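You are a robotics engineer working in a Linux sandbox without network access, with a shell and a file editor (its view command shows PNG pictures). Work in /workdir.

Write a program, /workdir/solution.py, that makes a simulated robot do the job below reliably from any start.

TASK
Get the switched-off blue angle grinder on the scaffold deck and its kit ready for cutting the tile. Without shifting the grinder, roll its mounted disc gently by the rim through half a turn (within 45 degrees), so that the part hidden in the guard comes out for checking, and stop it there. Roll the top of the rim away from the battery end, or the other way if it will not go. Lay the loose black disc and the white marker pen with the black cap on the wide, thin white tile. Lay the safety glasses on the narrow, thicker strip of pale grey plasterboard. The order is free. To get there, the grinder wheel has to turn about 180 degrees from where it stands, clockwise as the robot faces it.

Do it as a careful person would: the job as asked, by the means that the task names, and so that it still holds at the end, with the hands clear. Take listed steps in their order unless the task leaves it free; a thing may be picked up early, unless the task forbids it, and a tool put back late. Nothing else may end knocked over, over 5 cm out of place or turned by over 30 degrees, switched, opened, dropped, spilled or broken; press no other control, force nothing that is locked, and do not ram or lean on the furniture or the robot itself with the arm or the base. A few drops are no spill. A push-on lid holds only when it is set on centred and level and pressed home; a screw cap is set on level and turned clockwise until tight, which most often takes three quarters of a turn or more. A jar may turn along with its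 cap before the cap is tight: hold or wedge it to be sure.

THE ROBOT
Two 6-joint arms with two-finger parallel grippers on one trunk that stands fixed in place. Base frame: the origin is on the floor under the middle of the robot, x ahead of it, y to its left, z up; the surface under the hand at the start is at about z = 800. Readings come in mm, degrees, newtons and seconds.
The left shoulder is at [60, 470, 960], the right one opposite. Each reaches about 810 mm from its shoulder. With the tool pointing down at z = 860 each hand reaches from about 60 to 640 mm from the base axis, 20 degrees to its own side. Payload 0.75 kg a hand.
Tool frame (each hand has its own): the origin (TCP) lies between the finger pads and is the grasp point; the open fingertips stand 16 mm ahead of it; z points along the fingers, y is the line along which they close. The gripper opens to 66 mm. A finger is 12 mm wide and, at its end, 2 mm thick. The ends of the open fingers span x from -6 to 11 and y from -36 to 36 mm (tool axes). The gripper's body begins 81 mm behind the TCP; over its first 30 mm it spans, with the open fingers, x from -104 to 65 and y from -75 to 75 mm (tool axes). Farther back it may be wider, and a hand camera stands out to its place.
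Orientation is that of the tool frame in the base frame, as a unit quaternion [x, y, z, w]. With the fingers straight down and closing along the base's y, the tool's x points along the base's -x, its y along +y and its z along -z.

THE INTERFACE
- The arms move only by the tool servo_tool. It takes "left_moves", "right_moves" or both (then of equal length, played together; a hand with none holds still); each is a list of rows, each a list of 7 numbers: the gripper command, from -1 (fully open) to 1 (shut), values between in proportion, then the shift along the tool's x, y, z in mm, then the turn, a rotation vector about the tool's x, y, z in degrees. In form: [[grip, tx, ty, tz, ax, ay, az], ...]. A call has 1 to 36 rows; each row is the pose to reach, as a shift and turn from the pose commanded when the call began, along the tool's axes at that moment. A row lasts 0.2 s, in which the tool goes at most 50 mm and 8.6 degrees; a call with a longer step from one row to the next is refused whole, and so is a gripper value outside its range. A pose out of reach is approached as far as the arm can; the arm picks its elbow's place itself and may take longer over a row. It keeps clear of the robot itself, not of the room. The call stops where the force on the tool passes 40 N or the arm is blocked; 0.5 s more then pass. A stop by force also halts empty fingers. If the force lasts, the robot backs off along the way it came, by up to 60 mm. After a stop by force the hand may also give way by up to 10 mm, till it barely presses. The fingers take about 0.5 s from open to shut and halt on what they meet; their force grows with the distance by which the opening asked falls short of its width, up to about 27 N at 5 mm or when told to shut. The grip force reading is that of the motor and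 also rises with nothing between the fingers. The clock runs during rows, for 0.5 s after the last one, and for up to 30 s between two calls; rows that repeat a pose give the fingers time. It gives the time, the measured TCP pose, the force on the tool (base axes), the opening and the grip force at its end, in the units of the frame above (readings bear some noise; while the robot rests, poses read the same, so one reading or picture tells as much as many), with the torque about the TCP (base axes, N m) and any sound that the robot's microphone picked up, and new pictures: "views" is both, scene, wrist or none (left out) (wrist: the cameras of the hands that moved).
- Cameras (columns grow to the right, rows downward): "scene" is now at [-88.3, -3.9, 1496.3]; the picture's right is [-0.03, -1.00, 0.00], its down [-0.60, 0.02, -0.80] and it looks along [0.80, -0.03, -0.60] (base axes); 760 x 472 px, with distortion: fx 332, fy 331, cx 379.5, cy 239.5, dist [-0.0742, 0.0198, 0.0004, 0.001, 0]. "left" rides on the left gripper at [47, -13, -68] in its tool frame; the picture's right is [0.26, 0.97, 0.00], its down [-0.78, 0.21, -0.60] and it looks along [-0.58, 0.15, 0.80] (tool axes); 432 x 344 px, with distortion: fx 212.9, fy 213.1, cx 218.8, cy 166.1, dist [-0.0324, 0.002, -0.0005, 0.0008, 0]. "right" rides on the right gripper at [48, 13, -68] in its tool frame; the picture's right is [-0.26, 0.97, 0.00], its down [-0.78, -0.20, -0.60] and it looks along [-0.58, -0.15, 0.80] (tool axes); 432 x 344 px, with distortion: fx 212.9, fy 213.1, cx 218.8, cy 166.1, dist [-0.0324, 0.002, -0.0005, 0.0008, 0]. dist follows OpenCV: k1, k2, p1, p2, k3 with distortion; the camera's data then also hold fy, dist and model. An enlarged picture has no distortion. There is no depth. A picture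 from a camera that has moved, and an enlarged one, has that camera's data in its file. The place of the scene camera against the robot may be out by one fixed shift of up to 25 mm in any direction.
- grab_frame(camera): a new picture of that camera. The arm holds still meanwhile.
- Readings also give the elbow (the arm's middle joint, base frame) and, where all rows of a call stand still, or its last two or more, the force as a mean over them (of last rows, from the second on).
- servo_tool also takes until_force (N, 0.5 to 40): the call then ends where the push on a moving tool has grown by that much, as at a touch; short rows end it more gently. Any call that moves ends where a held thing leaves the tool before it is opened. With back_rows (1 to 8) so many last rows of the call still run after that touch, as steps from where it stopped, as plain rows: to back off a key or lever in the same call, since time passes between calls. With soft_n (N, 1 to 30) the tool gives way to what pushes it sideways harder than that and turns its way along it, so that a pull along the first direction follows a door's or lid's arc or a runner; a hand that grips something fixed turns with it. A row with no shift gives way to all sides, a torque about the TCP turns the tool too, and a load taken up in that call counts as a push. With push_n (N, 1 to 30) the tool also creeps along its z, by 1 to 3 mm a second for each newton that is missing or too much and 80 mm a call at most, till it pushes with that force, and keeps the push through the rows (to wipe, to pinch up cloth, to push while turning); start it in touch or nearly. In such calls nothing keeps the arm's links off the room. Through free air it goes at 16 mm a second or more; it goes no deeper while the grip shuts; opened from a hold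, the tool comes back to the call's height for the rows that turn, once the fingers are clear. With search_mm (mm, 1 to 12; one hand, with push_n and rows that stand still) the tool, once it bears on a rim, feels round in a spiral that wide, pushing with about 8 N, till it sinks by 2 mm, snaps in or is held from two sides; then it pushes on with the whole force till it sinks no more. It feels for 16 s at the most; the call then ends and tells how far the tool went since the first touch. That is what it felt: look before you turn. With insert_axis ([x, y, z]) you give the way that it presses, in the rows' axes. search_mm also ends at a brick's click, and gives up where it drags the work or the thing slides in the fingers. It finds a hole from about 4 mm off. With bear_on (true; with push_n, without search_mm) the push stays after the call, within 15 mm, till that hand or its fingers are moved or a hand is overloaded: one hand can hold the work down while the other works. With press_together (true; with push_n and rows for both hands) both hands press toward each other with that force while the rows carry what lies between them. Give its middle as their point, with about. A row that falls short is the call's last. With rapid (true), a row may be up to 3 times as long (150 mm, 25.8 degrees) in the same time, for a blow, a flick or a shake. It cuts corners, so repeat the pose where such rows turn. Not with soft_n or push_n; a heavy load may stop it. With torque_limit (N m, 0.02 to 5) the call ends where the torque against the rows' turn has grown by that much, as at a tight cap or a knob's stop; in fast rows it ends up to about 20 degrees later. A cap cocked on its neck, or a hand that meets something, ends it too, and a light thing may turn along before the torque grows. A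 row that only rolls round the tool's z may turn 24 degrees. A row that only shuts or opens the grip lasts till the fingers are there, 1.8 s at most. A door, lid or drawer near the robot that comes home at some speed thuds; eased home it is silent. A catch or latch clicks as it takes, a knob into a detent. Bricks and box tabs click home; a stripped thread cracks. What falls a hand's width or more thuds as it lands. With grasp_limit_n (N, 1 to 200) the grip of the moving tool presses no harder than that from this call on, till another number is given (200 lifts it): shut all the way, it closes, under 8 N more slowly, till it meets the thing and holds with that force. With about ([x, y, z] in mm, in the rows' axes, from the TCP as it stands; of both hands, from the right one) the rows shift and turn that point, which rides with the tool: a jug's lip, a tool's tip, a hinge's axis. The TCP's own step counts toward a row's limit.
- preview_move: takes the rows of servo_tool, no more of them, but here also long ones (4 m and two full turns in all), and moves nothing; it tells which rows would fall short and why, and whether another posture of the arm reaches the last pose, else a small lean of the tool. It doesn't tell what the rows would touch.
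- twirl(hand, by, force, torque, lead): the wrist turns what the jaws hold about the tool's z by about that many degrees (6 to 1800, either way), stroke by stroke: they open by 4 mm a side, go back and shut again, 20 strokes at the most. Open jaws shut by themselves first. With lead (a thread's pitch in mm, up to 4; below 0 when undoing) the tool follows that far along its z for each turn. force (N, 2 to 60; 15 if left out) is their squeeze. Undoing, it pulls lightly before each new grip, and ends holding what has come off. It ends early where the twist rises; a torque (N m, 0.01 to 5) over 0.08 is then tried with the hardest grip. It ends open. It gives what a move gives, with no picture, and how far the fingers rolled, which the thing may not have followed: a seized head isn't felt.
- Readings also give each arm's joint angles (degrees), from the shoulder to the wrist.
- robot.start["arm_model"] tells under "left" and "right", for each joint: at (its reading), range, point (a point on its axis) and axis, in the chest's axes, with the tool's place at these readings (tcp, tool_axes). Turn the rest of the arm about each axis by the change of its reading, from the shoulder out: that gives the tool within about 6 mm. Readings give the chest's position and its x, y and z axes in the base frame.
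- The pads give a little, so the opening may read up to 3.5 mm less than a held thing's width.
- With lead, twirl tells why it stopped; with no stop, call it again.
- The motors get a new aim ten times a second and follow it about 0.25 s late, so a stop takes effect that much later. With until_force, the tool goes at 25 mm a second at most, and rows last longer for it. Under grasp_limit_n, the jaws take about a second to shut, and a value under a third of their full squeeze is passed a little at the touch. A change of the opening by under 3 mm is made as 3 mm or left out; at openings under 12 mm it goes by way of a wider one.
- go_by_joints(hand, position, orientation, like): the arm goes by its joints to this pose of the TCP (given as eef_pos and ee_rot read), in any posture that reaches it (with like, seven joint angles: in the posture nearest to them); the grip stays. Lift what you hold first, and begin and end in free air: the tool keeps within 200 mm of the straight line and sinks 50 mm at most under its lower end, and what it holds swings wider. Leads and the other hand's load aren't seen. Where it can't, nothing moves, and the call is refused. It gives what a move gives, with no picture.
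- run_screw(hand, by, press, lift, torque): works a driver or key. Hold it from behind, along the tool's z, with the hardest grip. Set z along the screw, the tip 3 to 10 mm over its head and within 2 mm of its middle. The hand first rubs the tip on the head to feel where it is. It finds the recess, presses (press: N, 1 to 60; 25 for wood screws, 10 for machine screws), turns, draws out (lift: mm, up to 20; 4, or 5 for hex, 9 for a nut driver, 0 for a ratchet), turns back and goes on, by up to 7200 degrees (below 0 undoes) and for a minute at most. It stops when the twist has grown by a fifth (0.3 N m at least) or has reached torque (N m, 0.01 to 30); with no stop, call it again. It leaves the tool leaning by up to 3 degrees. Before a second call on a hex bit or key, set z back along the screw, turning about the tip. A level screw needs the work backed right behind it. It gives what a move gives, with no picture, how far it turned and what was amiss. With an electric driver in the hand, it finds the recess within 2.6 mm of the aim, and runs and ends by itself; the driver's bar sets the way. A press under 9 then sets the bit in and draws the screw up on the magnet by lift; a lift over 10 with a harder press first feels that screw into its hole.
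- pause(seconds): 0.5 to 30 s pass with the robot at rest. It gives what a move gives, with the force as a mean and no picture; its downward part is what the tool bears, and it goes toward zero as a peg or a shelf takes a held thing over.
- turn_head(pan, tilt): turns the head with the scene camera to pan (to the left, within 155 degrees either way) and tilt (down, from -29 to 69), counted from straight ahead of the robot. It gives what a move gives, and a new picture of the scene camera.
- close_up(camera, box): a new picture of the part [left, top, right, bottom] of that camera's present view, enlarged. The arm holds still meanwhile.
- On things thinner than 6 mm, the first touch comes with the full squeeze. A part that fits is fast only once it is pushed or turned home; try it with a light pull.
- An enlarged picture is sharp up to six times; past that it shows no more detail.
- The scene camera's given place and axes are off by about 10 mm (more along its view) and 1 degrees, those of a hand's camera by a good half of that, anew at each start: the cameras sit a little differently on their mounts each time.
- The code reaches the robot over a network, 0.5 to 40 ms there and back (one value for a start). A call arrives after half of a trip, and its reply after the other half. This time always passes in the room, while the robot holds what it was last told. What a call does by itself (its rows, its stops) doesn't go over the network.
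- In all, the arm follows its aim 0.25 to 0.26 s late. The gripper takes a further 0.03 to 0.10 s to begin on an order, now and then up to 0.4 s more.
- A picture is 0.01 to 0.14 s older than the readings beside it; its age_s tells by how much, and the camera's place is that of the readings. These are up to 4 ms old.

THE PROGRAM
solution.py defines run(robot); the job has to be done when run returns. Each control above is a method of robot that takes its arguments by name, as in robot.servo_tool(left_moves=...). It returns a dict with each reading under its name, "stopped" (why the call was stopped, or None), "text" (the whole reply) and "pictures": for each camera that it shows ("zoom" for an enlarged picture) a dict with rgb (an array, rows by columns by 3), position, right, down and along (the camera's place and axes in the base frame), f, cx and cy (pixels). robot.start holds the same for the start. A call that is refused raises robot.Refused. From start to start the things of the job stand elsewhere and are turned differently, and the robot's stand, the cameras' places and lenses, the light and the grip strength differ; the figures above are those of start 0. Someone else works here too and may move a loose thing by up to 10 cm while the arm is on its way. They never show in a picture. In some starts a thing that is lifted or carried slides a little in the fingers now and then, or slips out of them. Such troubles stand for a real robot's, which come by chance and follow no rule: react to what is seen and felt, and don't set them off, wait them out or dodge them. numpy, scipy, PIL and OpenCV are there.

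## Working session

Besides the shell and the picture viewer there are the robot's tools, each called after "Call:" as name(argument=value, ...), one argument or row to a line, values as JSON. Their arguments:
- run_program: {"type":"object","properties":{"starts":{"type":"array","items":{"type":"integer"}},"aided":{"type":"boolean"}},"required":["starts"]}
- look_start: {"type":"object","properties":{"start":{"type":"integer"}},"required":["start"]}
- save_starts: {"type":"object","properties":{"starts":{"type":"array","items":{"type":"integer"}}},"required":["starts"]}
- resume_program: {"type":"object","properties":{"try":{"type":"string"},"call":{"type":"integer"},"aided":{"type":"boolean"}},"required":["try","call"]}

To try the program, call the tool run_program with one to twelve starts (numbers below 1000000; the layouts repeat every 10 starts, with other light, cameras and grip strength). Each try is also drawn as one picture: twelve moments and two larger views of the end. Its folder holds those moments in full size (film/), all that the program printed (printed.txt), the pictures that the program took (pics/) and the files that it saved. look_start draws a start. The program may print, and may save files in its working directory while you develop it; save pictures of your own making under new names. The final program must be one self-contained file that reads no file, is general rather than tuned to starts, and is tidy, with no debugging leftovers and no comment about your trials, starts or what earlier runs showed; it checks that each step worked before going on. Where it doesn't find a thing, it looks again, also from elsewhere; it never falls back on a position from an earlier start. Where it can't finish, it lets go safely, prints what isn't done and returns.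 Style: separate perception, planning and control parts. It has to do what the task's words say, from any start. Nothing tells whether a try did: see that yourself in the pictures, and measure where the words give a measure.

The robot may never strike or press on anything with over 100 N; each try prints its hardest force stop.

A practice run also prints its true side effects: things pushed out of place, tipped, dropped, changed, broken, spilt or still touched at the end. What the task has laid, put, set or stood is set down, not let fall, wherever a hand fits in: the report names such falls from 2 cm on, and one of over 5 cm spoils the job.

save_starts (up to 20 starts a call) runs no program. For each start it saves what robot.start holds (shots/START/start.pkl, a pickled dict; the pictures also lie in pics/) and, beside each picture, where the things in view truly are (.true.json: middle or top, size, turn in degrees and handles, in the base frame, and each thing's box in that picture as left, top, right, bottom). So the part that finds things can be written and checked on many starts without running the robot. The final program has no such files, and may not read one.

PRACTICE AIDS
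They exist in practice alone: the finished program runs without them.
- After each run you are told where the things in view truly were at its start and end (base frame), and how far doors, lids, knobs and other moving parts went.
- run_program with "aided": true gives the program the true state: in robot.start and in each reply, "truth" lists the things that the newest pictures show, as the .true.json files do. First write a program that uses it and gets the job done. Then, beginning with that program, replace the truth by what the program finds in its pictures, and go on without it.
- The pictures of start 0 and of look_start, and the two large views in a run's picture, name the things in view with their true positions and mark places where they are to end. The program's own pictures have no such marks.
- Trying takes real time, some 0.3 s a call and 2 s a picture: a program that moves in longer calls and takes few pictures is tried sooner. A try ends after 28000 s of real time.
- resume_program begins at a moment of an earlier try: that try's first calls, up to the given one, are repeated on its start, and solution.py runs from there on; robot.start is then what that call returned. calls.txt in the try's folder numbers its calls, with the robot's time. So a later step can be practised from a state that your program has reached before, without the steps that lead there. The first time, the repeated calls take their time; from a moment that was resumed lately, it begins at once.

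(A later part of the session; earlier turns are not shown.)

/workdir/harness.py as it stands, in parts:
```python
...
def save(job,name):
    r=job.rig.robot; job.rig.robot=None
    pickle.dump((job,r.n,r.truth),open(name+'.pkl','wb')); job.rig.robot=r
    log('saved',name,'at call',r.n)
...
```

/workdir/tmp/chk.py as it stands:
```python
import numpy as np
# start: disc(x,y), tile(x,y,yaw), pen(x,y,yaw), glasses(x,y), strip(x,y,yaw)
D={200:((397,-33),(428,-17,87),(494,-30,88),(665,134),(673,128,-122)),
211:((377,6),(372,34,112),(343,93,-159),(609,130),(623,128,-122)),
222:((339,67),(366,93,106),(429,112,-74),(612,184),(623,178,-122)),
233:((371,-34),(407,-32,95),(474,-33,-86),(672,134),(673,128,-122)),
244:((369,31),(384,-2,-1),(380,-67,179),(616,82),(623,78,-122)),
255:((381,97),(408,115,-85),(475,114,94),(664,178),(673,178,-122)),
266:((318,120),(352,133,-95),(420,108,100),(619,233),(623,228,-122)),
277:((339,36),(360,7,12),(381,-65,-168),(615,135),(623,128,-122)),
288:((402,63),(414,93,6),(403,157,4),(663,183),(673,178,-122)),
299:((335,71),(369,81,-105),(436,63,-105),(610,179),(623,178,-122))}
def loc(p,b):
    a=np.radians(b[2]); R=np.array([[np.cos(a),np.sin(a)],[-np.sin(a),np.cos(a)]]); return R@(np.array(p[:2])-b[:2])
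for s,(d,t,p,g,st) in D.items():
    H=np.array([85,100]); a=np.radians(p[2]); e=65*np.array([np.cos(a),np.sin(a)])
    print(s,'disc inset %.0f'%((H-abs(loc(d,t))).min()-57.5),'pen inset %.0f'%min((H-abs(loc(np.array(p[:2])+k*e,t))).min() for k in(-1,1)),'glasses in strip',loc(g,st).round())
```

Call:
run_program(
  starts=[4100,4211,4322,4433,4544,4655,4766,4877,4988,5099],
  aided=false,
)

```text
start 4100: the program ran to its end; ended at 415 s after 220 calls; force stops 0; side effects: none; picture: runs/028_start4100/film.png
truly, at the start (base frame, mm): grinder wheel middle [485.0, -198.0, 851.0], turned to -0.0 degrees (shut 0.0, open 360.0); grinding disc middle [572.0, -327.0, 803.0], turned 30.0 degrees; wall tile middle [426.0, -17.0, 803.0], turned 87.0 degrees; marker pen middle [646.0, -134.0, 809.0], turned 36.0 degrees; safety glasses middle [366.0, 325.0, 813.0], turned 83.0 degrees; plasterboard strip middle [673.0, 128.0, 810.0], turned -122.0 degrees; angle grinder switch middle [394.0, -298.0, 877.0], turned to -0.0 degrees (shut 0.0, open 60.0); angle grinder middle [396.0, -317.0, 836.0], turned 67.0 degrees; battery pack middle [336.0, -423.0, 845.0], turned 67.0 degrees; pack A catch middle [316.0, -472.0, 844.0], turned to -0.0 degrees (shut 0.0, open 28.0); steel square middle [660.0, 36.0, 802.0], turned -22.0 degrees
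truly, at the end (base frame, mm): grinder wheel middle [485.0, -198.0, 851.0], turned to 188.9 degrees (shut 0.0, open 360.0); grinding disc middle [397.0, 2.0, 810.0], turned -65.0 degrees; wall tile middle [426.0, -17.0, 803.0], turned 87.0 degrees; marker pen middle [500.0, -29.0, 816.0], turned 88.0 degrees; safety glasses middle [666.0, 131.0, 829.0], turned 56.0 degrees; plasterboard strip middle [673.0, 128.0, 810.0], turned -122.0 degrees; pack A catch middle [316.0, -472.0, 844.0], turned to -0.0 degrees (shut 0.0, open 28.0); battery pack middle [336.0, -423.0, 845.0], turned 67.0 degrees; angle grinder switch middle [395.0, -298.0, 877.0], turned to -0.0 degrees (shut 0.0, open 60.0); angle grinder middle [396.0, -317.0, 836.0], turned 67.0 degrees; cordless screwdriver chuck middle [596.0, 578.0, 824.0], turned to -0.0 degrees (shut 0.0, open 360.0); long stud offcut middle [514.0, 763.0, 815.0], turned -89.0 degrees; screwdriver direction switch middle [668.0, 531.0, 855.0], turned to -0.0 degrees (shut 0.0, open 60.0)
truly, parts that move: grinder wheel turns from 0 (shut) to 360 (open) degrees: -0 at the start, -0.1 to 188.9 on the way, 188.9 at the end; angle grinder switch turns from 0 (shut) to 60 (open) degrees: -0 at the start, -0 to -0 on the way, -0 at the end; pack A catch turns from 0 (shut) to 28 (open) degrees: -0 at the start, -0 to -0 on the way, -0 at the end; cordless screwdriver chuck turns from 0 (shut) to 360 (open) degrees: -0 at the start, -0 to -0 on the way, -0 at the end; screwdriver direction switch turns from 0 (shut) to 60 (open) degrees: -0 at the start, -0 to -0 on the way, -0 at the end
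Done: all three things are laid, and the wheel has turned by 180 degrees.

start 4211: the program ran to its end; ended at 422 s after 223 calls; force stops 0; side effects: none; picture: runs/028_start4211/film.png
truly, at the start (base frame, mm): grinder wheel middle [435.0, -198.0, 851.0], turned to -0.0 degrees (shut 0.0, open 360.0); grinding disc middle [522.0, -327.0, 803.0], turned 30.0 degrees; wall tile middle [371.0, 37.0, 803.0], turned 112.0 degrees; marker pen middle [544.0, -171.0, 809.0], turned -101.0 degrees; safety glasses middle [398.0, 261.0, 813.0], turned -178.0 degrees; plasterboard strip middle [623.0, 128.0, 810.0], turned -122.0 degrees; angle grinder switch middle [344.0, -298.0, 877.0], turned to -0.0 degrees (shut 0.0, open 60.0); angle grinder middle [346.0, -317.0, 836.0], turned 67.0 degrees; steel square middle [610.0, 36.0, 802.0], turned -22.0 degrees; battery pack middle [286.0, -423.0, 845.0], turned 67.0 degrees; pack A catch middle [266.0, -472.0, 844.0], turned to -0.0 degrees (shut 0.0, open 28.0); tape measure middle [655.0, -354.0, 818.0], turned -40.0 degrees
truly, at the end (base frame, mm): grinder wheel middle [434.0, -197.0, 851.0], turned to 187.4 degrees (shut 0.0, open 360.0); grinding disc middle [340.0, 22.0, 810.0], turned -40.0 degrees; wall tile middle [367.0, 35.0, 803.0], turned 112.0 degrees; marker pen middle [431.0, 65.0, 816.0], turned -69.0 degrees; safety glasses middle [608.0, 131.0, 829.0], turned 61.0 degrees; plasterboard strip middle [623.0, 128.0, 810.0], turned -122.0 degrees; pack A catch middle [266.0, -472.0, 844.0], turned to -0.0 degrees (shut 0.0, open 28.0); battery pack middle [286.0, -423.0, 845.0], turned 67.0 degrees; angle grinder switch middle [344.0, -298.0, 877.0], turned to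 -0.0 degrees (shut 0.0, open 60.0); cordless screwdriver chuck middle [546.0, 578.0, 824.0], turned to -0.0 degrees (shut 0.0, open 360.0); angle grinder middle [346.0, -317.0, 836.0], turned 67.0 degrees; long stud offcut middle [464.0, 763.0, 815.0], turned -89.0 degrees; screwdriver direction switch middle [618.0, 531.0, 855.0], turned to -0.0 degrees (shut 0.0, open 60.0); cordless screwdriver run button middle [625.0, 557.0, 824.0], slid to -0.0 (shut 0.0, open 4.0); cordless screwdriver middle [644.0, 543.0, 824.0], turned 144.0 degrees; carpenter pencil middle [630.0, -600.0, 803.0], turned 0.0 degrees
truly, parts that move: grinder wheel turns from 0 (shut) to 360 (open) degrees: -0 at the start, -0.1 to 187.4 on the way, 187.4 at the end; angle grinder switch turns from 0 (shut) to 60 (open) degrees: -0 at the start, -0 to -0 on the way, -0 at the end; pack A catch turns from 0 (shut) to 28 (open) degrees: -0 at the start, -0 to -0 on the way, -0 at the end; screwdriver direction switch turns from 0 (shut) to 60 (open) degrees: -0 at the start, -0 to -0 on the way, -0 at the end; cordless screwdriver chuck turns from 0 (shut) to 360 (open) degrees: -0 at the start, -0 to -0 on the way, -0 at the end; cordless screwdriver run button slides from 0 (shut) to 4 (open) mm: -0 at the start, -0 to -0 on the way, -0 at the end
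Done: all three things are laid, and the wheel has turned by 182 degrees.

start 4322: the program ran to its end; ended at 404 s after 223 calls; force stops 0; side effects: none; picture: runs/028_start4322/film.png
truly, at the start (base frame, mm): grinder wheel middle [435.0, -148.0, 851.0], turned to -0.0 degrees (shut 0.0, open 360.0); grinding disc middle [522.0, -277.0, 803.0], turned 30.0 degrees; wall tile middle [362.0, 92.0, 803.0], turned 106.0 degrees; marker pen middle [560.0, -66.0, 809.0], turned -36.0 degrees; safety glasses middle [373.0, 349.0, 813.0], turned 118.0 degrees; plasterboard strip middle [623.0, 178.0, 810.0], turned -122.0 degrees; angle grinder switch middle [344.0, -248.0, 877.0], turned to -0.0 degrees (shut 0.0, open 60.0); angle grinder middle [346.0, -267.0, 836.0], turned 67.0 degrees; battery pack middle [286.0, -373.0, 845.0], turned 67.0 degrees; pack A catch middle [266.0, -422.0, 844.0], turned to -0.0 degrees (shut 0.0, open 28.0); steel square middle [610.0, 86.0, 802.0], turned -22.0 degrees
truly, at the end (base frame, mm): grinder wheel middle [435.0, -148.0, 851.0], turned to 196.5 degrees (shut 0.0, open 360.0); grinding disc middle [337.0, 66.0, 810.0], turned -54.0 degrees; wall tile middle [359.0, 91.0, 803.0], turned 107.0 degrees; marker pen middle [430.0, 113.0, 816.0], turned -73.0 degrees; safety glasses middle [611.0, 182.0, 829.0], turned 56.0 degrees; plasterboard strip middle [623.0, 178.0, 810.0], turned -122.0 degrees; pack A catch middle [266.0, -422.0, 844.0], turned to -0.0 degrees (shut 0.0, open 28.0); battery pack middle [286.0, -373.0, 845.0], turned 67.0 degrees; angle grinder switch middle [345.0, -248.0, 877.0], turned to -0.0 degrees (shut 0.0, open 60.0); cordless screwdriver chuck middle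 [546.0, 628.0, 824.0], turned to -0.0 degrees (shut 0.0, open 360.0); screwdriver direction switch middle [618.0, 581.0, 855.0], turned to -0.0 degrees (shut 0.0, open 60.0); angle grinder middle [346.0, -267.0, 836.0], turned 67.0 degrees; long stud offcut middle [464.0, 813.0, 815.0], turned -89.0 degrees; carpenter pencil middle [630.0, -550.0, 803.0], turned 0.0 degrees; cordless screwdriver middle [644.0, 593.0, 824.0], turned 144.0 degrees
truly, parts that move: grinder wheel turns from 0 (shut) to 360 (open) degrees: -0 at the start, -0.3 to 196.5 on the way, 196.5 at the end; angle grinder switch turns from 0 (shut) to 60 (open) degrees: -0 at the start, -0 to -0 on the way, -0 at the end; pack A catch turns from 0 (shut) to 28 (open) degrees: -0 at the start, -0 to -0 on the way, -0 at the end; cordless screwdriver chuck turns from 0 (shut) to 360 (open) degrees: -0 at the start, -0 to -0 on the way, -0 at the end; screwdriver direction switch turns from 0 (shut) to 60 (open) degrees: -0 at the start, -0 to -0 on the way, -0 at the end
Done: all three things are laid, and the wheel has turned by 182 degrees.

start 4433: the program ran to its end; ended at 429 s after 232 calls; force stops 0; side effects: none; picture: runs/028_start4433/film.png
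truly, at the start (base frame, mm): grinder wheel middle [485.0, -198.0, 851.0], turned to -0.0 degrees (shut 0.0, open 360.0); grinding disc middle [572.0, -327.0, 803.0], turned 30.0 degrees; wall tile middle [407.0, -32.0, 803.0], turned 95.0 degrees; marker pen middle [626.0, -63.0, 809.0], turned -155.0 degrees; safety glasses middle [464.0, 259.0, 813.0], turned -45.0 degrees; plasterboard strip middle [673.0, 128.0, 810.0], turned -122.0 degrees; angle grinder switch middle [394.0, -298.0, 877.0], turned to -0.0 degrees (shut 0.0, open 60.0); angle grinder middle [396.0, -317.0, 836.0], turned 67.0 degrees; battery pack middle [336.0, -423.0, 845.0], turned 67.0 degrees; pack A catch middle [316.0, -472.0, 844.0], turned to -0.0 degrees (shut 0.0, open 28.0); steel square middle [660.0, 36.0, 802.0], turned -22.0 degrees; tape measure middle [705.0, -354.0, 818.0], turned -40.0 degrees
truly, at the end (base frame, mm): grinder wheel middle [486.0, -198.0, 851.0], turned to 184.7 degrees (shut 0.0, open 360.0); grinding disc middle [374.0, -32.0, 810.0], turned -138.0 degrees; wall tile middle [407.0, -32.0, 803.0], turned 95.0 degrees; marker pen middle [479.0, -26.0, 816.0], turned -86.0 degrees; safety glasses middle [670.0, 134.0, 829.0], turned 55.0 degrees; plasterboard strip middle [673.0, 128.0, 810.0], turned -122.0 degrees; pack A catch middle [316.0, -471.0, 844.0], turned to -0.0 degrees (shut 0.0, open 28.0); battery pack middle [336.0, -423.0, 845.0], turned 67.0 degrees; angle grinder switch middle [395.0, -298.0, 877.0], turned to -0.0 degrees (shut 0.0, open 60.0); angle grinder middle [397.0, -317.0, 836.0], turned 67.0 degrees; cordless screwdriver chuck middle [596.0, 578.0, 824.0], turned to -0.0 degrees (shut 0.0, open 360.0); long stud offcut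 middle [514.0, 763.0, 815.0], turned -89.0 degrees; screwdriver direction switch middle [668.0, 531.0, 855.0], turned to -0.0 degrees (shut 0.0, open 60.0)
truly, parts that move: grinder wheel turns from 0 (shut) to 360 (open) degrees: -0 at the start, -0 to 184.7 on the way, 184.7 at the end; angle grinder switch turns from 0 (shut) to 60 (open) degrees: -0 at the start, -0 to -0 on the way, -0 at the end; pack A catch turns from 0 (shut) to 28 (open) degrees: -0 at the start, -0 to -0 on the way, -0 at the end; cordless screwdriver chuck turns from 0 (shut) to 360 (open) degrees: -0 at the start, -0 to -0 on the way, -0 at the end; screwdriver direction switch turns from 0 (shut) to 60 (open) degrees: -0 at the start, -0 to -0 on the way, -0 at the end
Done: all three things are laid, and the wheel has turned by 177 degrees.

start 4544: the program ran to its end; ended at 452 s after 238 calls; force stops 0; side effects: none; picture: runs/028_start4544/film.png
truly, at the start (base frame, mm): grinder wheel middle [435.0, -248.0, 851.0], turned to -0.0 degrees (shut 0.0, open 360.0); grinding disc middle [522.0, -377.0, 803.0], turned 30.0 degrees; wall tile middle [384.0, 0.0, 803.0], turned -2.0 degrees; marker pen middle [636.0, -109.0, 809.0], turned -162.0 degrees; safety glasses middle [371.0, 262.0, 813.0], turned 99.0 degrees; plasterboard strip middle [623.0, 78.0, 810.0], turned -122.0 degrees; angle grinder switch middle [344.0, -348.0, 877.0], turned to -0.0 degrees (shut 0.0, open 60.0); angle grinder middle [346.0, -367.0, 836.0], turned 67.0 degrees; battery pack middle [286.0, -473.0, 845.0], turned 67.0 degrees; pack A catch middle [266.0, -522.0, 844.0], turned to -0.0 degrees (shut 0.0, open 28.0); steel square middle [610.0, -14.0, 802.0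], turned -22.0 degrees
truly, at the end (base frame, mm): grinder wheel middle [435.0, -248.0, 851.0], turned to 181.6 degrees (shut 0.0, open 360.0); grinding disc middle [366.0, 35.0, 810.0], turned -138.0 degrees; wall tile middle [385.0, 3.0, 803.0], turned -2.0 degrees; marker pen middle [384.0, -69.0, 816.0], turned 178.0 degrees; safety glasses middle [616.0, 83.0, 829.0], turned 57.0 degrees; plasterboard strip middle [623.0, 78.0, 810.0], turned -122.0 degrees; pack A catch middle [266.0, -521.0, 844.0], turned to -0.0 degrees (shut 0.0, open 28.0); battery pack middle [286.0, -473.0, 845.0], turned 67.0 degrees; angle grinder switch middle [345.0, -348.0, 877.0], turned to -0.0 degrees (shut 0.0, open 60.0); angle grinder middle [347.0, -367.0, 836.0], turned 67.0 degrees; cordless screwdriver chuck middle [546.0, 528.0, 824.0], turned to -0.0 degrees (shut 0.0, open 360.0); long stud offcut middle [464.0, 713.0, 815.0], turned -89.0 degrees; screwdriver direction switch middle [618.0, 481.0, 855.0], turned to -0.0 degrees (shut 0.0, open 60.0); cordless screwdriver run button middle [625.0, 507.0, 824.0], slid to -0.0 (shut 0.0, open 4.0); cordless screwdriver middle [644.0, 493.0, 824.0], turned 144.0 degrees; carpenter pencil middle [630.0, -650.0, 803.0], turned 0.0 degrees
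truly, parts that move: grinder wheel turns from 0 (shut) to 360 (open) degrees: -0 at the start, -0.4 to 181.6 on the way, 181.6 at the end; angle grinder switch turns from 0 (shut) to 60 (open) degrees: -0 at the start, -0 to -0 on the way, -0 at the end; pack A catch turns from 0 (shut) to 28 (open) degrees: -0 at the start, -0 to -0 on the way, -0 at the end; cordless screwdriver chuck turns from 0 (shut) to 360 (open) degrees: -0 at the start, -0 to -0 on the way, -0 at the end; screwdriver direction switch turns from 0 (shut) to 60 (open) degrees: -0 at the start, -0 to -0 on the way, -0 at the end; cordless screwdriver run button slides from 0 (shut) to 4 (open) mm: -0 at the start, -0 to -0 on the way, -0 at the end
Setback: the hand's camera does not show the loose disc at the expected place.
Done: all three things are laid, and the wheel has turned by 179 degrees.

start 4655: the program ran to its end; ended at 456 s after 240 calls; force stops 0; side effects: none; picture: runs/028_start4655/film.png
truly, at the start (base frame, mm): grinder wheel middle [485.0, -148.0, 851.0], turned to -0.0 degrees (shut 0.0, open 360.0); grinding disc middle [572.0, -277.0, 803.0], turned 30.0 degrees; wall tile middle [412.0, 116.0, 803.0], turned -85.0 degrees; marker pen middle [647.0, -111.0, 809.0], turned 37.0 degrees; safety glasses middle [417.0, 320.0, 813.0], turned 124.0 degrees; plasterboard strip middle [673.0, 178.0, 810.0], turned -122.0 degrees; angle grinder switch middle [394.0, -248.0, 877.0], turned to -0.0 degrees (shut 0.0, open 60.0); angle grinder middle [396.0, -267.0, 836.0], turned 67.0 degrees; battery pack middle [336.0, -373.0, 845.0], turned 67.0 degrees; pack A catch middle [316.0, -422.0, 844.0], turned to -0.0 degrees (shut 0.0, open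 28.0); steel square middle [660.0, 86.0, 802.0], turned -22.0 degrees
truly, at the end (base frame, mm): grinder wheel middle [485.0, -148.0, 851.0], turned to 184.2 degrees (shut 0.0, open 360.0); grinding disc middle [385.0, 95.0, 810.0], turned 47.0 degrees; wall tile middle [411.0, 116.0, 803.0], turned -85.0 degrees; marker pen middle [476.0, 120.0, 816.0], turned 95.0 degrees; safety glasses middle [665.0, 180.0, 829.0], turned 57.0 degrees; plasterboard strip middle [673.0, 178.0, 810.0], turned -122.0 degrees; pack A catch middle [316.0, -422.0, 844.0], turned to -0.0 degrees (shut 0.0, open 28.0); battery pack middle [336.0, -373.0, 845.0], turned 67.0 degrees; angle grinder switch middle [395.0, -248.0, 877.0], turned to -0.0 degrees (shut 0.0, open 60.0); cordless screwdriver chuck middle [596.0, 628.0, 824.0], turned to -0.0 degrees (shut 0.0, open 360.0); angle grinder middle [396.0, -267.0, 836.0], turned 67.0 degrees; screwdriver direction switch middle [668.0, 581.0, 855.0], turned to -0.0 degrees (shut 0.0, open 60.0); long stud offcut middle [514.0, 813.0, 815.0], turned -89.0 degrees
truly, parts that move: grinder wheel turns from 0 (shut) to 360 (open) degrees: -0 at the start, -1 to 184.2 on the way, 184.2 at the end; angle grinder switch turns from 0 (shut) to 60 (open) degrees: -0 at the start, -0 to -0 on the way, -0 at the end; pack A catch turns from 0 (shut) to 28 (open) degrees: -0 at the start, -0 to -0 on the way, -0 at the end; cordless screwdriver chuck turns from 0 (shut) to 360 (open) degrees: -0 at the start, -0 to -0 on the way, -0 at the end; screwdriver direction switch turns from 0 (shut) to 60 (open) degrees: -0 at the start, -0 to -0 on the way, -0 at the end
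Setback: the hand's camera does not show the marker pen at the expected place.
Done: all three things are laid, and the wheel has turned by 179 degrees.

start 4766: the program ran to its end; ended at 450 s after 236 calls; force stops 0; side effects: none; picture: runs/028_start4766/film.png
truly, at the start (base frame, mm): grinder wheel middle [435.0, -98.0, 851.0], turned to -0.0 degrees (shut 0.0, open 360.0); grinding disc middle [522.0, -227.0, 803.0], turned 30.0 degrees; wall tile middle [354.0, 133.0, 803.0], turned -95.0 degrees; marker pen middle [574.0, 23.0, 809.0], turned 43.0 degrees; safety glasses middle [362.0, 343.0, 813.0], turned -54.0 degrees; plasterboard strip middle [623.0, 228.0, 810.0], turned -122.0 degrees; angle grinder switch middle [344.0, -198.0, 877.0], turned to -0.0 degrees (shut 0.0, open 60.0); angle grinder middle [346.0, -217.0, 836.0], turned 67.0 degrees; battery pack middle [286.0, -323.0, 845.0], turned 67.0 degrees; steel square middle [610.0, 136.0, 802.0], turned -22.0 degrees; pack A catch middle [266.0, -372.0, 844.0], turned to -0.0 degrees (shut 0.0, open 28.0); tape measure middle [655.0, -254.0, 818.0], turned -40.0 degrees
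truly, at the end (base frame, mm): grinder wheel middle [435.0, -98.0, 851.0], turned to 190.4 degrees (shut 0.0, open 360.0); grinding disc middle [317.0, 117.0, 810.0], turned -52.0 degrees; wall tile middle [351.0, 134.0, 803.0], turned -95.0 degrees; marker pen middle [416.0, 123.0, 816.0], turned 84.0 degrees; safety glasses middle [616.0, 234.0, 829.0], turned 57.0 degrees; plasterboard strip middle [623.0, 228.0, 810.0], turned -122.0 degrees; pack A catch middle [266.0, -372.0, 844.0], turned to -0.0 degrees (shut 0.0, open 28.0); battery pack middle [286.0, -323.0, 845.0], turned 67.0 degrees; cordless screwdriver chuck middle [546.0, 678.0, 824.0], turned to -0.0 degrees (shut 0.0, open 360.0); angle grinder switch middle [345.0, -198.0, 877.0], turned to -0.0 degrees (shut 0.0, open 60.0); screwdriver direction switch middle [618.0, 631.0, 855.0], turned to -0.0 degrees (shut 0.0, open 60.0); carpenter pencil middle [630.0, -500.0, 803.0], turned 0.0 degrees; angle grinder middle [346.0, -217.0, 836.0], turned 67.0 degrees; cordless screwdriver middle [644.0, 643.0, 824.0], turned 144.0 degrees
truly, parts that move: grinder wheel turns from 0 (shut) to 360 (open) degrees: -0 at the start, -0.1 to 190.4 on the way, 190.4 at the end; angle grinder switch turns from 0 (shut) to 60 (open) degrees: -0 at the start, -0 to -0 on the way, -0 at the end; pack A catch turns from 0 (shut) to 28 (open) degrees: -0 at the start, -0 to -0 on the way, -0 at the end; cordless screwdriver chuck turns from 0 (shut) to 360 (open) degrees: -0 at the start, -0 to -0 on the way, -0 at the end; screwdriver direction switch turns from 0 (shut) to 60 (open) degrees: -0 at the start, -0 to -0 on the way, -0 at the end
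Done: all three things are laid, and the wheel has turned by 179 degrees.

start 4877: the program ran to its end; ended at 433 s after 230 calls; force stops 0; side effects: none; picture: runs/028_start4877/film.png
truly, at the start (base frame, mm): grinder wheel middle [435.0, -198.0, 851.0], turned to -0.0 degrees (shut 0.0, open 360.0); grinding disc middle [522.0, -327.0, 803.0], turned 30.0 degrees; wall tile middle [359.0, 5.0, 803.0], turned 11.0 degrees; marker pen middle [595.0, -166.0, 809.0], turned 14.0 degrees; safety glasses middle [333.0, 276.0, 813.0], turned 122.0 degrees; plasterboard strip middle [623.0, 128.0, 810.0], turned -122.0 degrees; angle grinder switch middle [344.0, -298.0, 877.0], turned to -0.0 degrees (shut 0.0, open 60.0); angle grinder middle [346.0, -317.0, 836.0], turned 67.0 degrees; battery pack middle [286.0, -423.0, 845.0], turned 67.0 degrees; steel square middle [610.0, 36.0, 802.0], turned -22.0 degrees; pack A catch middle [266.0, -472.0, 844.0], turned to -0.0 degrees (shut 0.0, open 28.0); tape measure middle [655.0, -354.0, 818.0], turned -40.0 degrees; spirit level middle [780.0, -331.0, 826.0], turned 86.0 degrees
truly, at the end (base frame, mm): grinder wheel middle [436.0, -198.0, 851.0], turned to 183.5 degrees (shut 0.0, open 360.0); grinding disc middle [357.0, 35.0, 810.0], turned 128.0 degrees; wall tile middle [360.0, 4.0, 803.0], turned 11.0 degrees; marker pen middle [382.0, -58.0, 816.0], turned -170.0 degrees; safety glasses middle [613.0, 132.0, 829.0], turned 57.0 degrees; plasterboard strip middle [623.0, 128.0, 810.0], turned -122.0 degrees; pack A catch middle [266.0, -471.0, 844.0], turned to -0.0 degrees (shut 0.0, open 28.0); battery pack middle [287.0, -423.0, 845.0], turned 66.0 degrees; angle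 grinder switch middle [346.0, -299.0, 877.0], turned to -0.0 degrees (shut 0.0, open 60.0); cordless screwdriver chuck middle [546.0, 578.0, 824.0], turned to -0.0 degrees (shut 0.0, open 360.0); angle grinder middle [347.0, -318.0, 836.0], turned 66.0 degrees; long stud offcut middle [464.0, 763.0, 815.0], turned -89.0 degrees; screwdriver direction switch middle [618.0, 531.0, 855.0], turned to -0.0 degrees (shut 0.0, open 60.0); carpenter pencil middle [630.0, -600.0, 803.0], turned 0.0 degrees; cordless screwdriver middle [644.0, 543.0, 824.0], turned 144.0 degrees
truly, parts that move: grinder wheel turns from 0 (shut) to 360 (open) degrees: -0 at the start, -1.2 to 183.5 on the way, 183.5 at the end; angle grinder switch turns from 0 (shut) to 60 (open) degrees: -0 at the start, -0 to -0 on the way, -0 at the end; pack A catch turns from 0 (shut) to 28 (open) degrees: -0 at the start, -0 to -0 on the way, -0 at the end; cordless screwdriver chuck turns from 0 (shut) to 360 (open) degrees: -0 at the start, -0 to -0 on the way, -0 at the end; screwdriver direction switch turns from 0 (shut) to 60 (open) degrees: -0 at the start, -0 to -0 on the way, -0 at the end
Done: all three things are laid, and the wheel has turned by 177 degrees.

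start 4988: the program ran to its end; ended at 421 s after 225 calls; force stops 0; side effects: none; picture: runs/028_start4988/film.png
truly, at the start (base frame, mm): grinder wheel middle [485.0, -148.0, 851.0], turned to -0.0 degrees (shut 0.0, open 360.0); grinding disc middle [572.0, -277.0, 803.0], turned 30.0 degrees; wall tile middle [413.0, 95.0, 803.0], turned 6.0 degrees; marker pen middle [593.0, -16.0, 809.0], turned 21.0 degrees; safety glasses middle [386.0, 303.0, 813.0], turned 107.0 degrees; plasterboard strip middle [673.0, 178.0, 810.0], turned -122.0 degrees; angle grinder switch middle [394.0, -248.0, 877.0], turned to -0.0 degrees (shut 0.0, open 60.0); angle grinder middle [396.0, -267.0, 836.0], turned 67.0 degrees; battery pack middle [336.0, -373.0, 845.0], turned 67.0 degrees; pack A catch middle [316.0, -422.0, 844.0], turned to -0.0 degrees (shut 0.0, open 28.0)
truly, at the end (base frame, mm): grinder wheel middle [485.0, -148.0, 851.0], turned to 185.7 degrees (shut 0.0, open 360.0); grinding disc middle [402.0, 60.0, 810.0], turned 32.0 degrees; wall tile middle [413.0, 92.0, 803.0], turned 6.0 degrees; marker pen middle [406.0, 154.0, 816.0], turned 5.0 degrees; safety glasses middle [663.0, 181.0, 829.0], turned 57.0 degrees; plasterboard strip middle [673.0, 178.0, 810.0], turned -122.0 degrees; pack A catch middle [316.0, -422.0, 844.0], turned to -0.0 degrees (shut 0.0, open 28.0); battery pack middle [336.0, -373.0, 845.0], turned 67.0 degrees; angle grinder switch middle [394.0, -248.0, 877.0], turned to -0.0 degrees (shut 0.0, open 60.0); cordless screwdriver chuck middle [596.0, 628.0, 824.0], turned to -0.0 degrees (shut 0.0, open 360.0); angle grinder middle [396.0, -267.0, 836.0], turned 67.0 degrees; screwdriver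 direction switch middle [668.0, 581.0, 855.0], turned to -0.0 degrees (shut 0.0, open 60.0); long stud offcut middle [514.0, 813.0, 815.0], turned -89.0 degrees
truly, parts that move: grinder wheel turns from 0 (shut) to 360 (open) degrees: -0 at the start, -0.2 to 185.7 on the way, 185.7 at the end; angle grinder switch turns from 0 (shut) to 60 (open) degrees: -0 at the start, -0 to -0 on the way, -0 at the end; pack A catch turns from 0 (shut) to 28 (open) degrees: -0 at the start, -0 to -0 on the way, -0 at the end; cordless screwdriver chuck turns from 0 (shut) to 360 (open) degrees: -0 at the start, -0 to -0 on the way, -0 at the end; screwdriver direction switch turns from 0 (shut) to 60 (open) degrees: -0 at the start, -0 to -0 on the way, -0 at the end
Done: all three things are laid, and the wheel has turned by 180 degrees.

start 5099: the program ran to its end; ended at 417 s after 224 calls; force stops 0; side effects: none; picture: runs/028_start5099/film.png
truly, at the start (base frame, mm): grinder wheel middle [435.0, -148.0, 851.0], turned to -0.0 degrees (shut 0.0, open 360.0); grinding disc middle [522.0, -277.0, 803.0], turned 30.0 degrees; wall tile middle [369.0, 81.0, 803.0], turned -105.0 degrees; marker pen middle [619.0, -55.0, 809.0], turned 152.0 degrees; safety glasses middle [373.0, 295.0, 813.0], turned 137.0 degrees; plasterboard strip middle [623.0, 178.0, 810.0], turned -122.0 degrees; angle grinder switch middle [344.0, -248.0, 877.0], turned to -0.0 degrees (shut 0.0, open 60.0); angle grinder middle [346.0, -267.0, 836.0], turned 67.0 degrees; steel square middle [610.0, 86.0, 802.0], turned -22.0 degrees; battery pack middle [286.0, -373.0, 845.0], turned 67.0 degrees; pack A catch middle [266.0, -422.0, 844.0], turned to -0.0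 degrees (shut 0.0, open 28.0); tape measure middle [655.0, -304.0, 818.0], turned -40.0 degrees
truly, at the end (base frame, mm): grinder wheel middle [435.0, -148.0, 851.0], turned to 197.1 degrees (shut 0.0, open 360.0); grinding disc middle [336.0, 72.0, 810.0], turned -48.0 degrees; wall tile middle [370.0, 82.0, 803.0], turned -105.0 degrees; marker pen middle [437.0, 63.0, 816.0], turned -105.0 degrees; safety glasses middle [611.0, 180.0, 829.0], turned 62.0 degrees; plasterboard strip middle [623.0, 178.0, 810.0], turned -122.0 degrees; pack A catch middle [266.0, -422.0, 844.0], turned to -0.0 degrees (shut 0.0, open 28.0); battery pack middle [286.0, -373.0, 845.0], turned 67.0 degrees; angle grinder switch middle [344.0, -248.0, 877.0], turned to -0.0 degrees (shut 0.0, open 60.0); cordless screwdriver chuck middle [546.0, 628.0, 824.0], turned to -0.0 degrees (shut 0.0, open 360.0); angle grinder middle [346.0, -267.0, 836.0], turned 67.0 degrees; screwdriver direction switch middle [618.0, 581.0, 855.0], turned to -0.0 degrees (shut 0.0, open 60.0); long stud offcut middle [464.0, 813.0, 815.0], turned -89.0 degrees; carpenter pencil middle [630.0, -550.0, 803.0], turned 0.0 degrees
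truly, parts that move: grinder wheel turns from 0 (shut) to 360 (open) degrees: -0 at the start, -0 to 197.1 on the way, 197.1 at the end; angle grinder switch turns from 0 (shut) to 60 (open) degrees: -0 at the start, -0 to -0 on the way, -0 at the end; pack A catch turns from 0 (shut) to 28 (open) degrees: -0 at the start, -0 to -0 on the way, -0 at the end; cordless screwdriver chuck turns from 0 (shut) to 360 (open) degrees: -0 at the start, -0 to -0 on the way, -0 at the end; screwdriver direction switch turns from 0 (shut) to 60 (open) degrees: -0 at the start, -0 to -0 on the way, -0 at the end
Done: all three things are laid, and the wheel has turned by 180 degrees.
```

```bash
cd /workdir; cat > tmp/chk2.py <<'EOF'
import re
src=open('tmp/chk.py').read()
new='''D={4100:((397,2),(426,-17,87),(500,-29,88),(666,131),(673,128,-122)),
4211:((340,22),(367,35,112),(431,65,-69),(608,131),(623,128,-122)),
4322:((337,66),(359,91,107),(430,113,-73),(611,182),(623,178,-122)),
4433:((374,-32),(407,-32,95),(479,-26,-86),(670,134),(673,128,-122)),
4544:((366,35),(385,3,-2),(384,-69,178),(616,83),(623,78,-122)),
4655:((385,95),(411,116,-85),(476,120,95),(665,180),(673,178,-122)),
4766:((317,117),(351,134,-95),(416,123,84),(616,234),(623,228,-122)),
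4877:((357,35),(360,4,11),(382,-58,-170),(613,132),(623,128,-122)),
4988:((402,60),(413,92,6),(406,154,5),(663,181),(673,178,-122)),
5099:((336,72),(370,82,-105),(437,63,-105),(611,180),(623,178,-122))}
'''
exec(src[:src.index('D={')]+new+src[src.index('def loc'):])
EOF
python3 tmp/chk2.py
python3 - <<'EOF'
from PIL import Image
import glob
ims=[Image.open(sorted(glob.glob(d+'/film/*.png'))[-1]) for d in sorted(glob.glob('/workdir/runs/028_*'))]
W,H=ims[0].size; print(W,H)
box=(int(W*.25),int(H*.3),int(W*.85),int(H*.78)); w,h=box[2]-box[0],box[3]-box[1]
out=Image.new('RGB',(w*3,h*4))
for i,im in enumerate(ims): out.paste(im.crop(box),((i%3)*w,(i//3)*h))
out.save('/workdir/tmp/ends028.png')
EOF
cmp solution.py core.py && cmp solution.py runs/028_start4100/solution.py && echo final-is-tested; cat runs/026*/printed.txt runs/028*/printed.txt | grep -v Done | sort | uniq -c
```

```text
4100 disc inset 10 pen inset 12 glasses in strip [ 1. -8.]
4211 disc inset 13 pen inset 16 glasses in strip [  5. -14.]
4322 disc inset 10 pen inset 20 glasses in strip [  3. -12.]
4433 disc inset 10 pen inset 20 glasses in strip [-3. -6.]
4544 disc inset 7 pen inset 18 glasses in strip [-1. -9.]
4655 disc inset 9 pen inset 18 glasses in strip [ 3. -8.]
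4766 disc inset 8 pen inset 15 glasses in strip [-1. -9.]
4877 disc inset 11 pen inset 10 glasses in strip [  2. -11.]
4988 disc inset 12 pen inset 20 glasses in strip [  3. -10.]
5099 disc inset 9 pen inset 19 glasses in strip [  5. -11.]
640 400
final-is-tested
      2 Setback: the hand's camera does not show the loose disc at the expected place.
      2 Setback: the hand's camera does not show the marker pen at the expected place.
      1 Setback: the right arm stopped in row 1 (right hand): the held thing left the tool; the commanded pose is now the measured one.
      1 Setback: the right arm stopped in row 4 (right hand): the held thing left the tool; the commanded pose is now the measured one.
```

View /workdir/tmp/ends028.png

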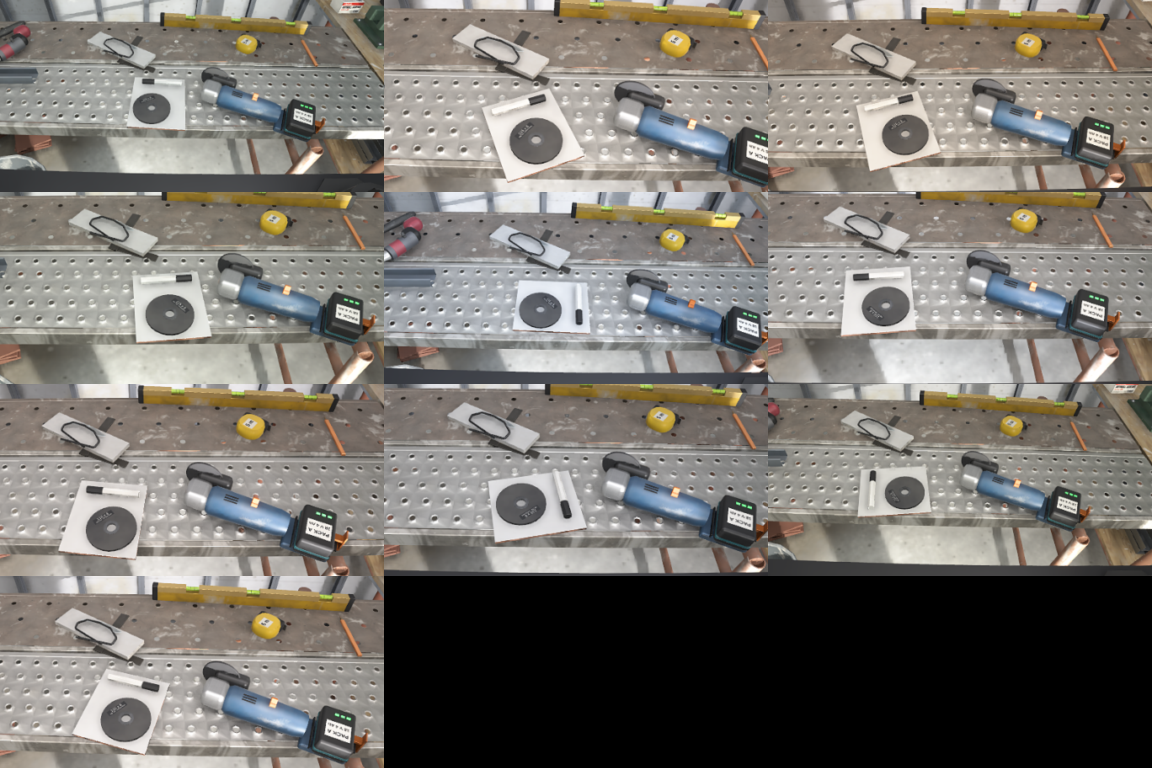

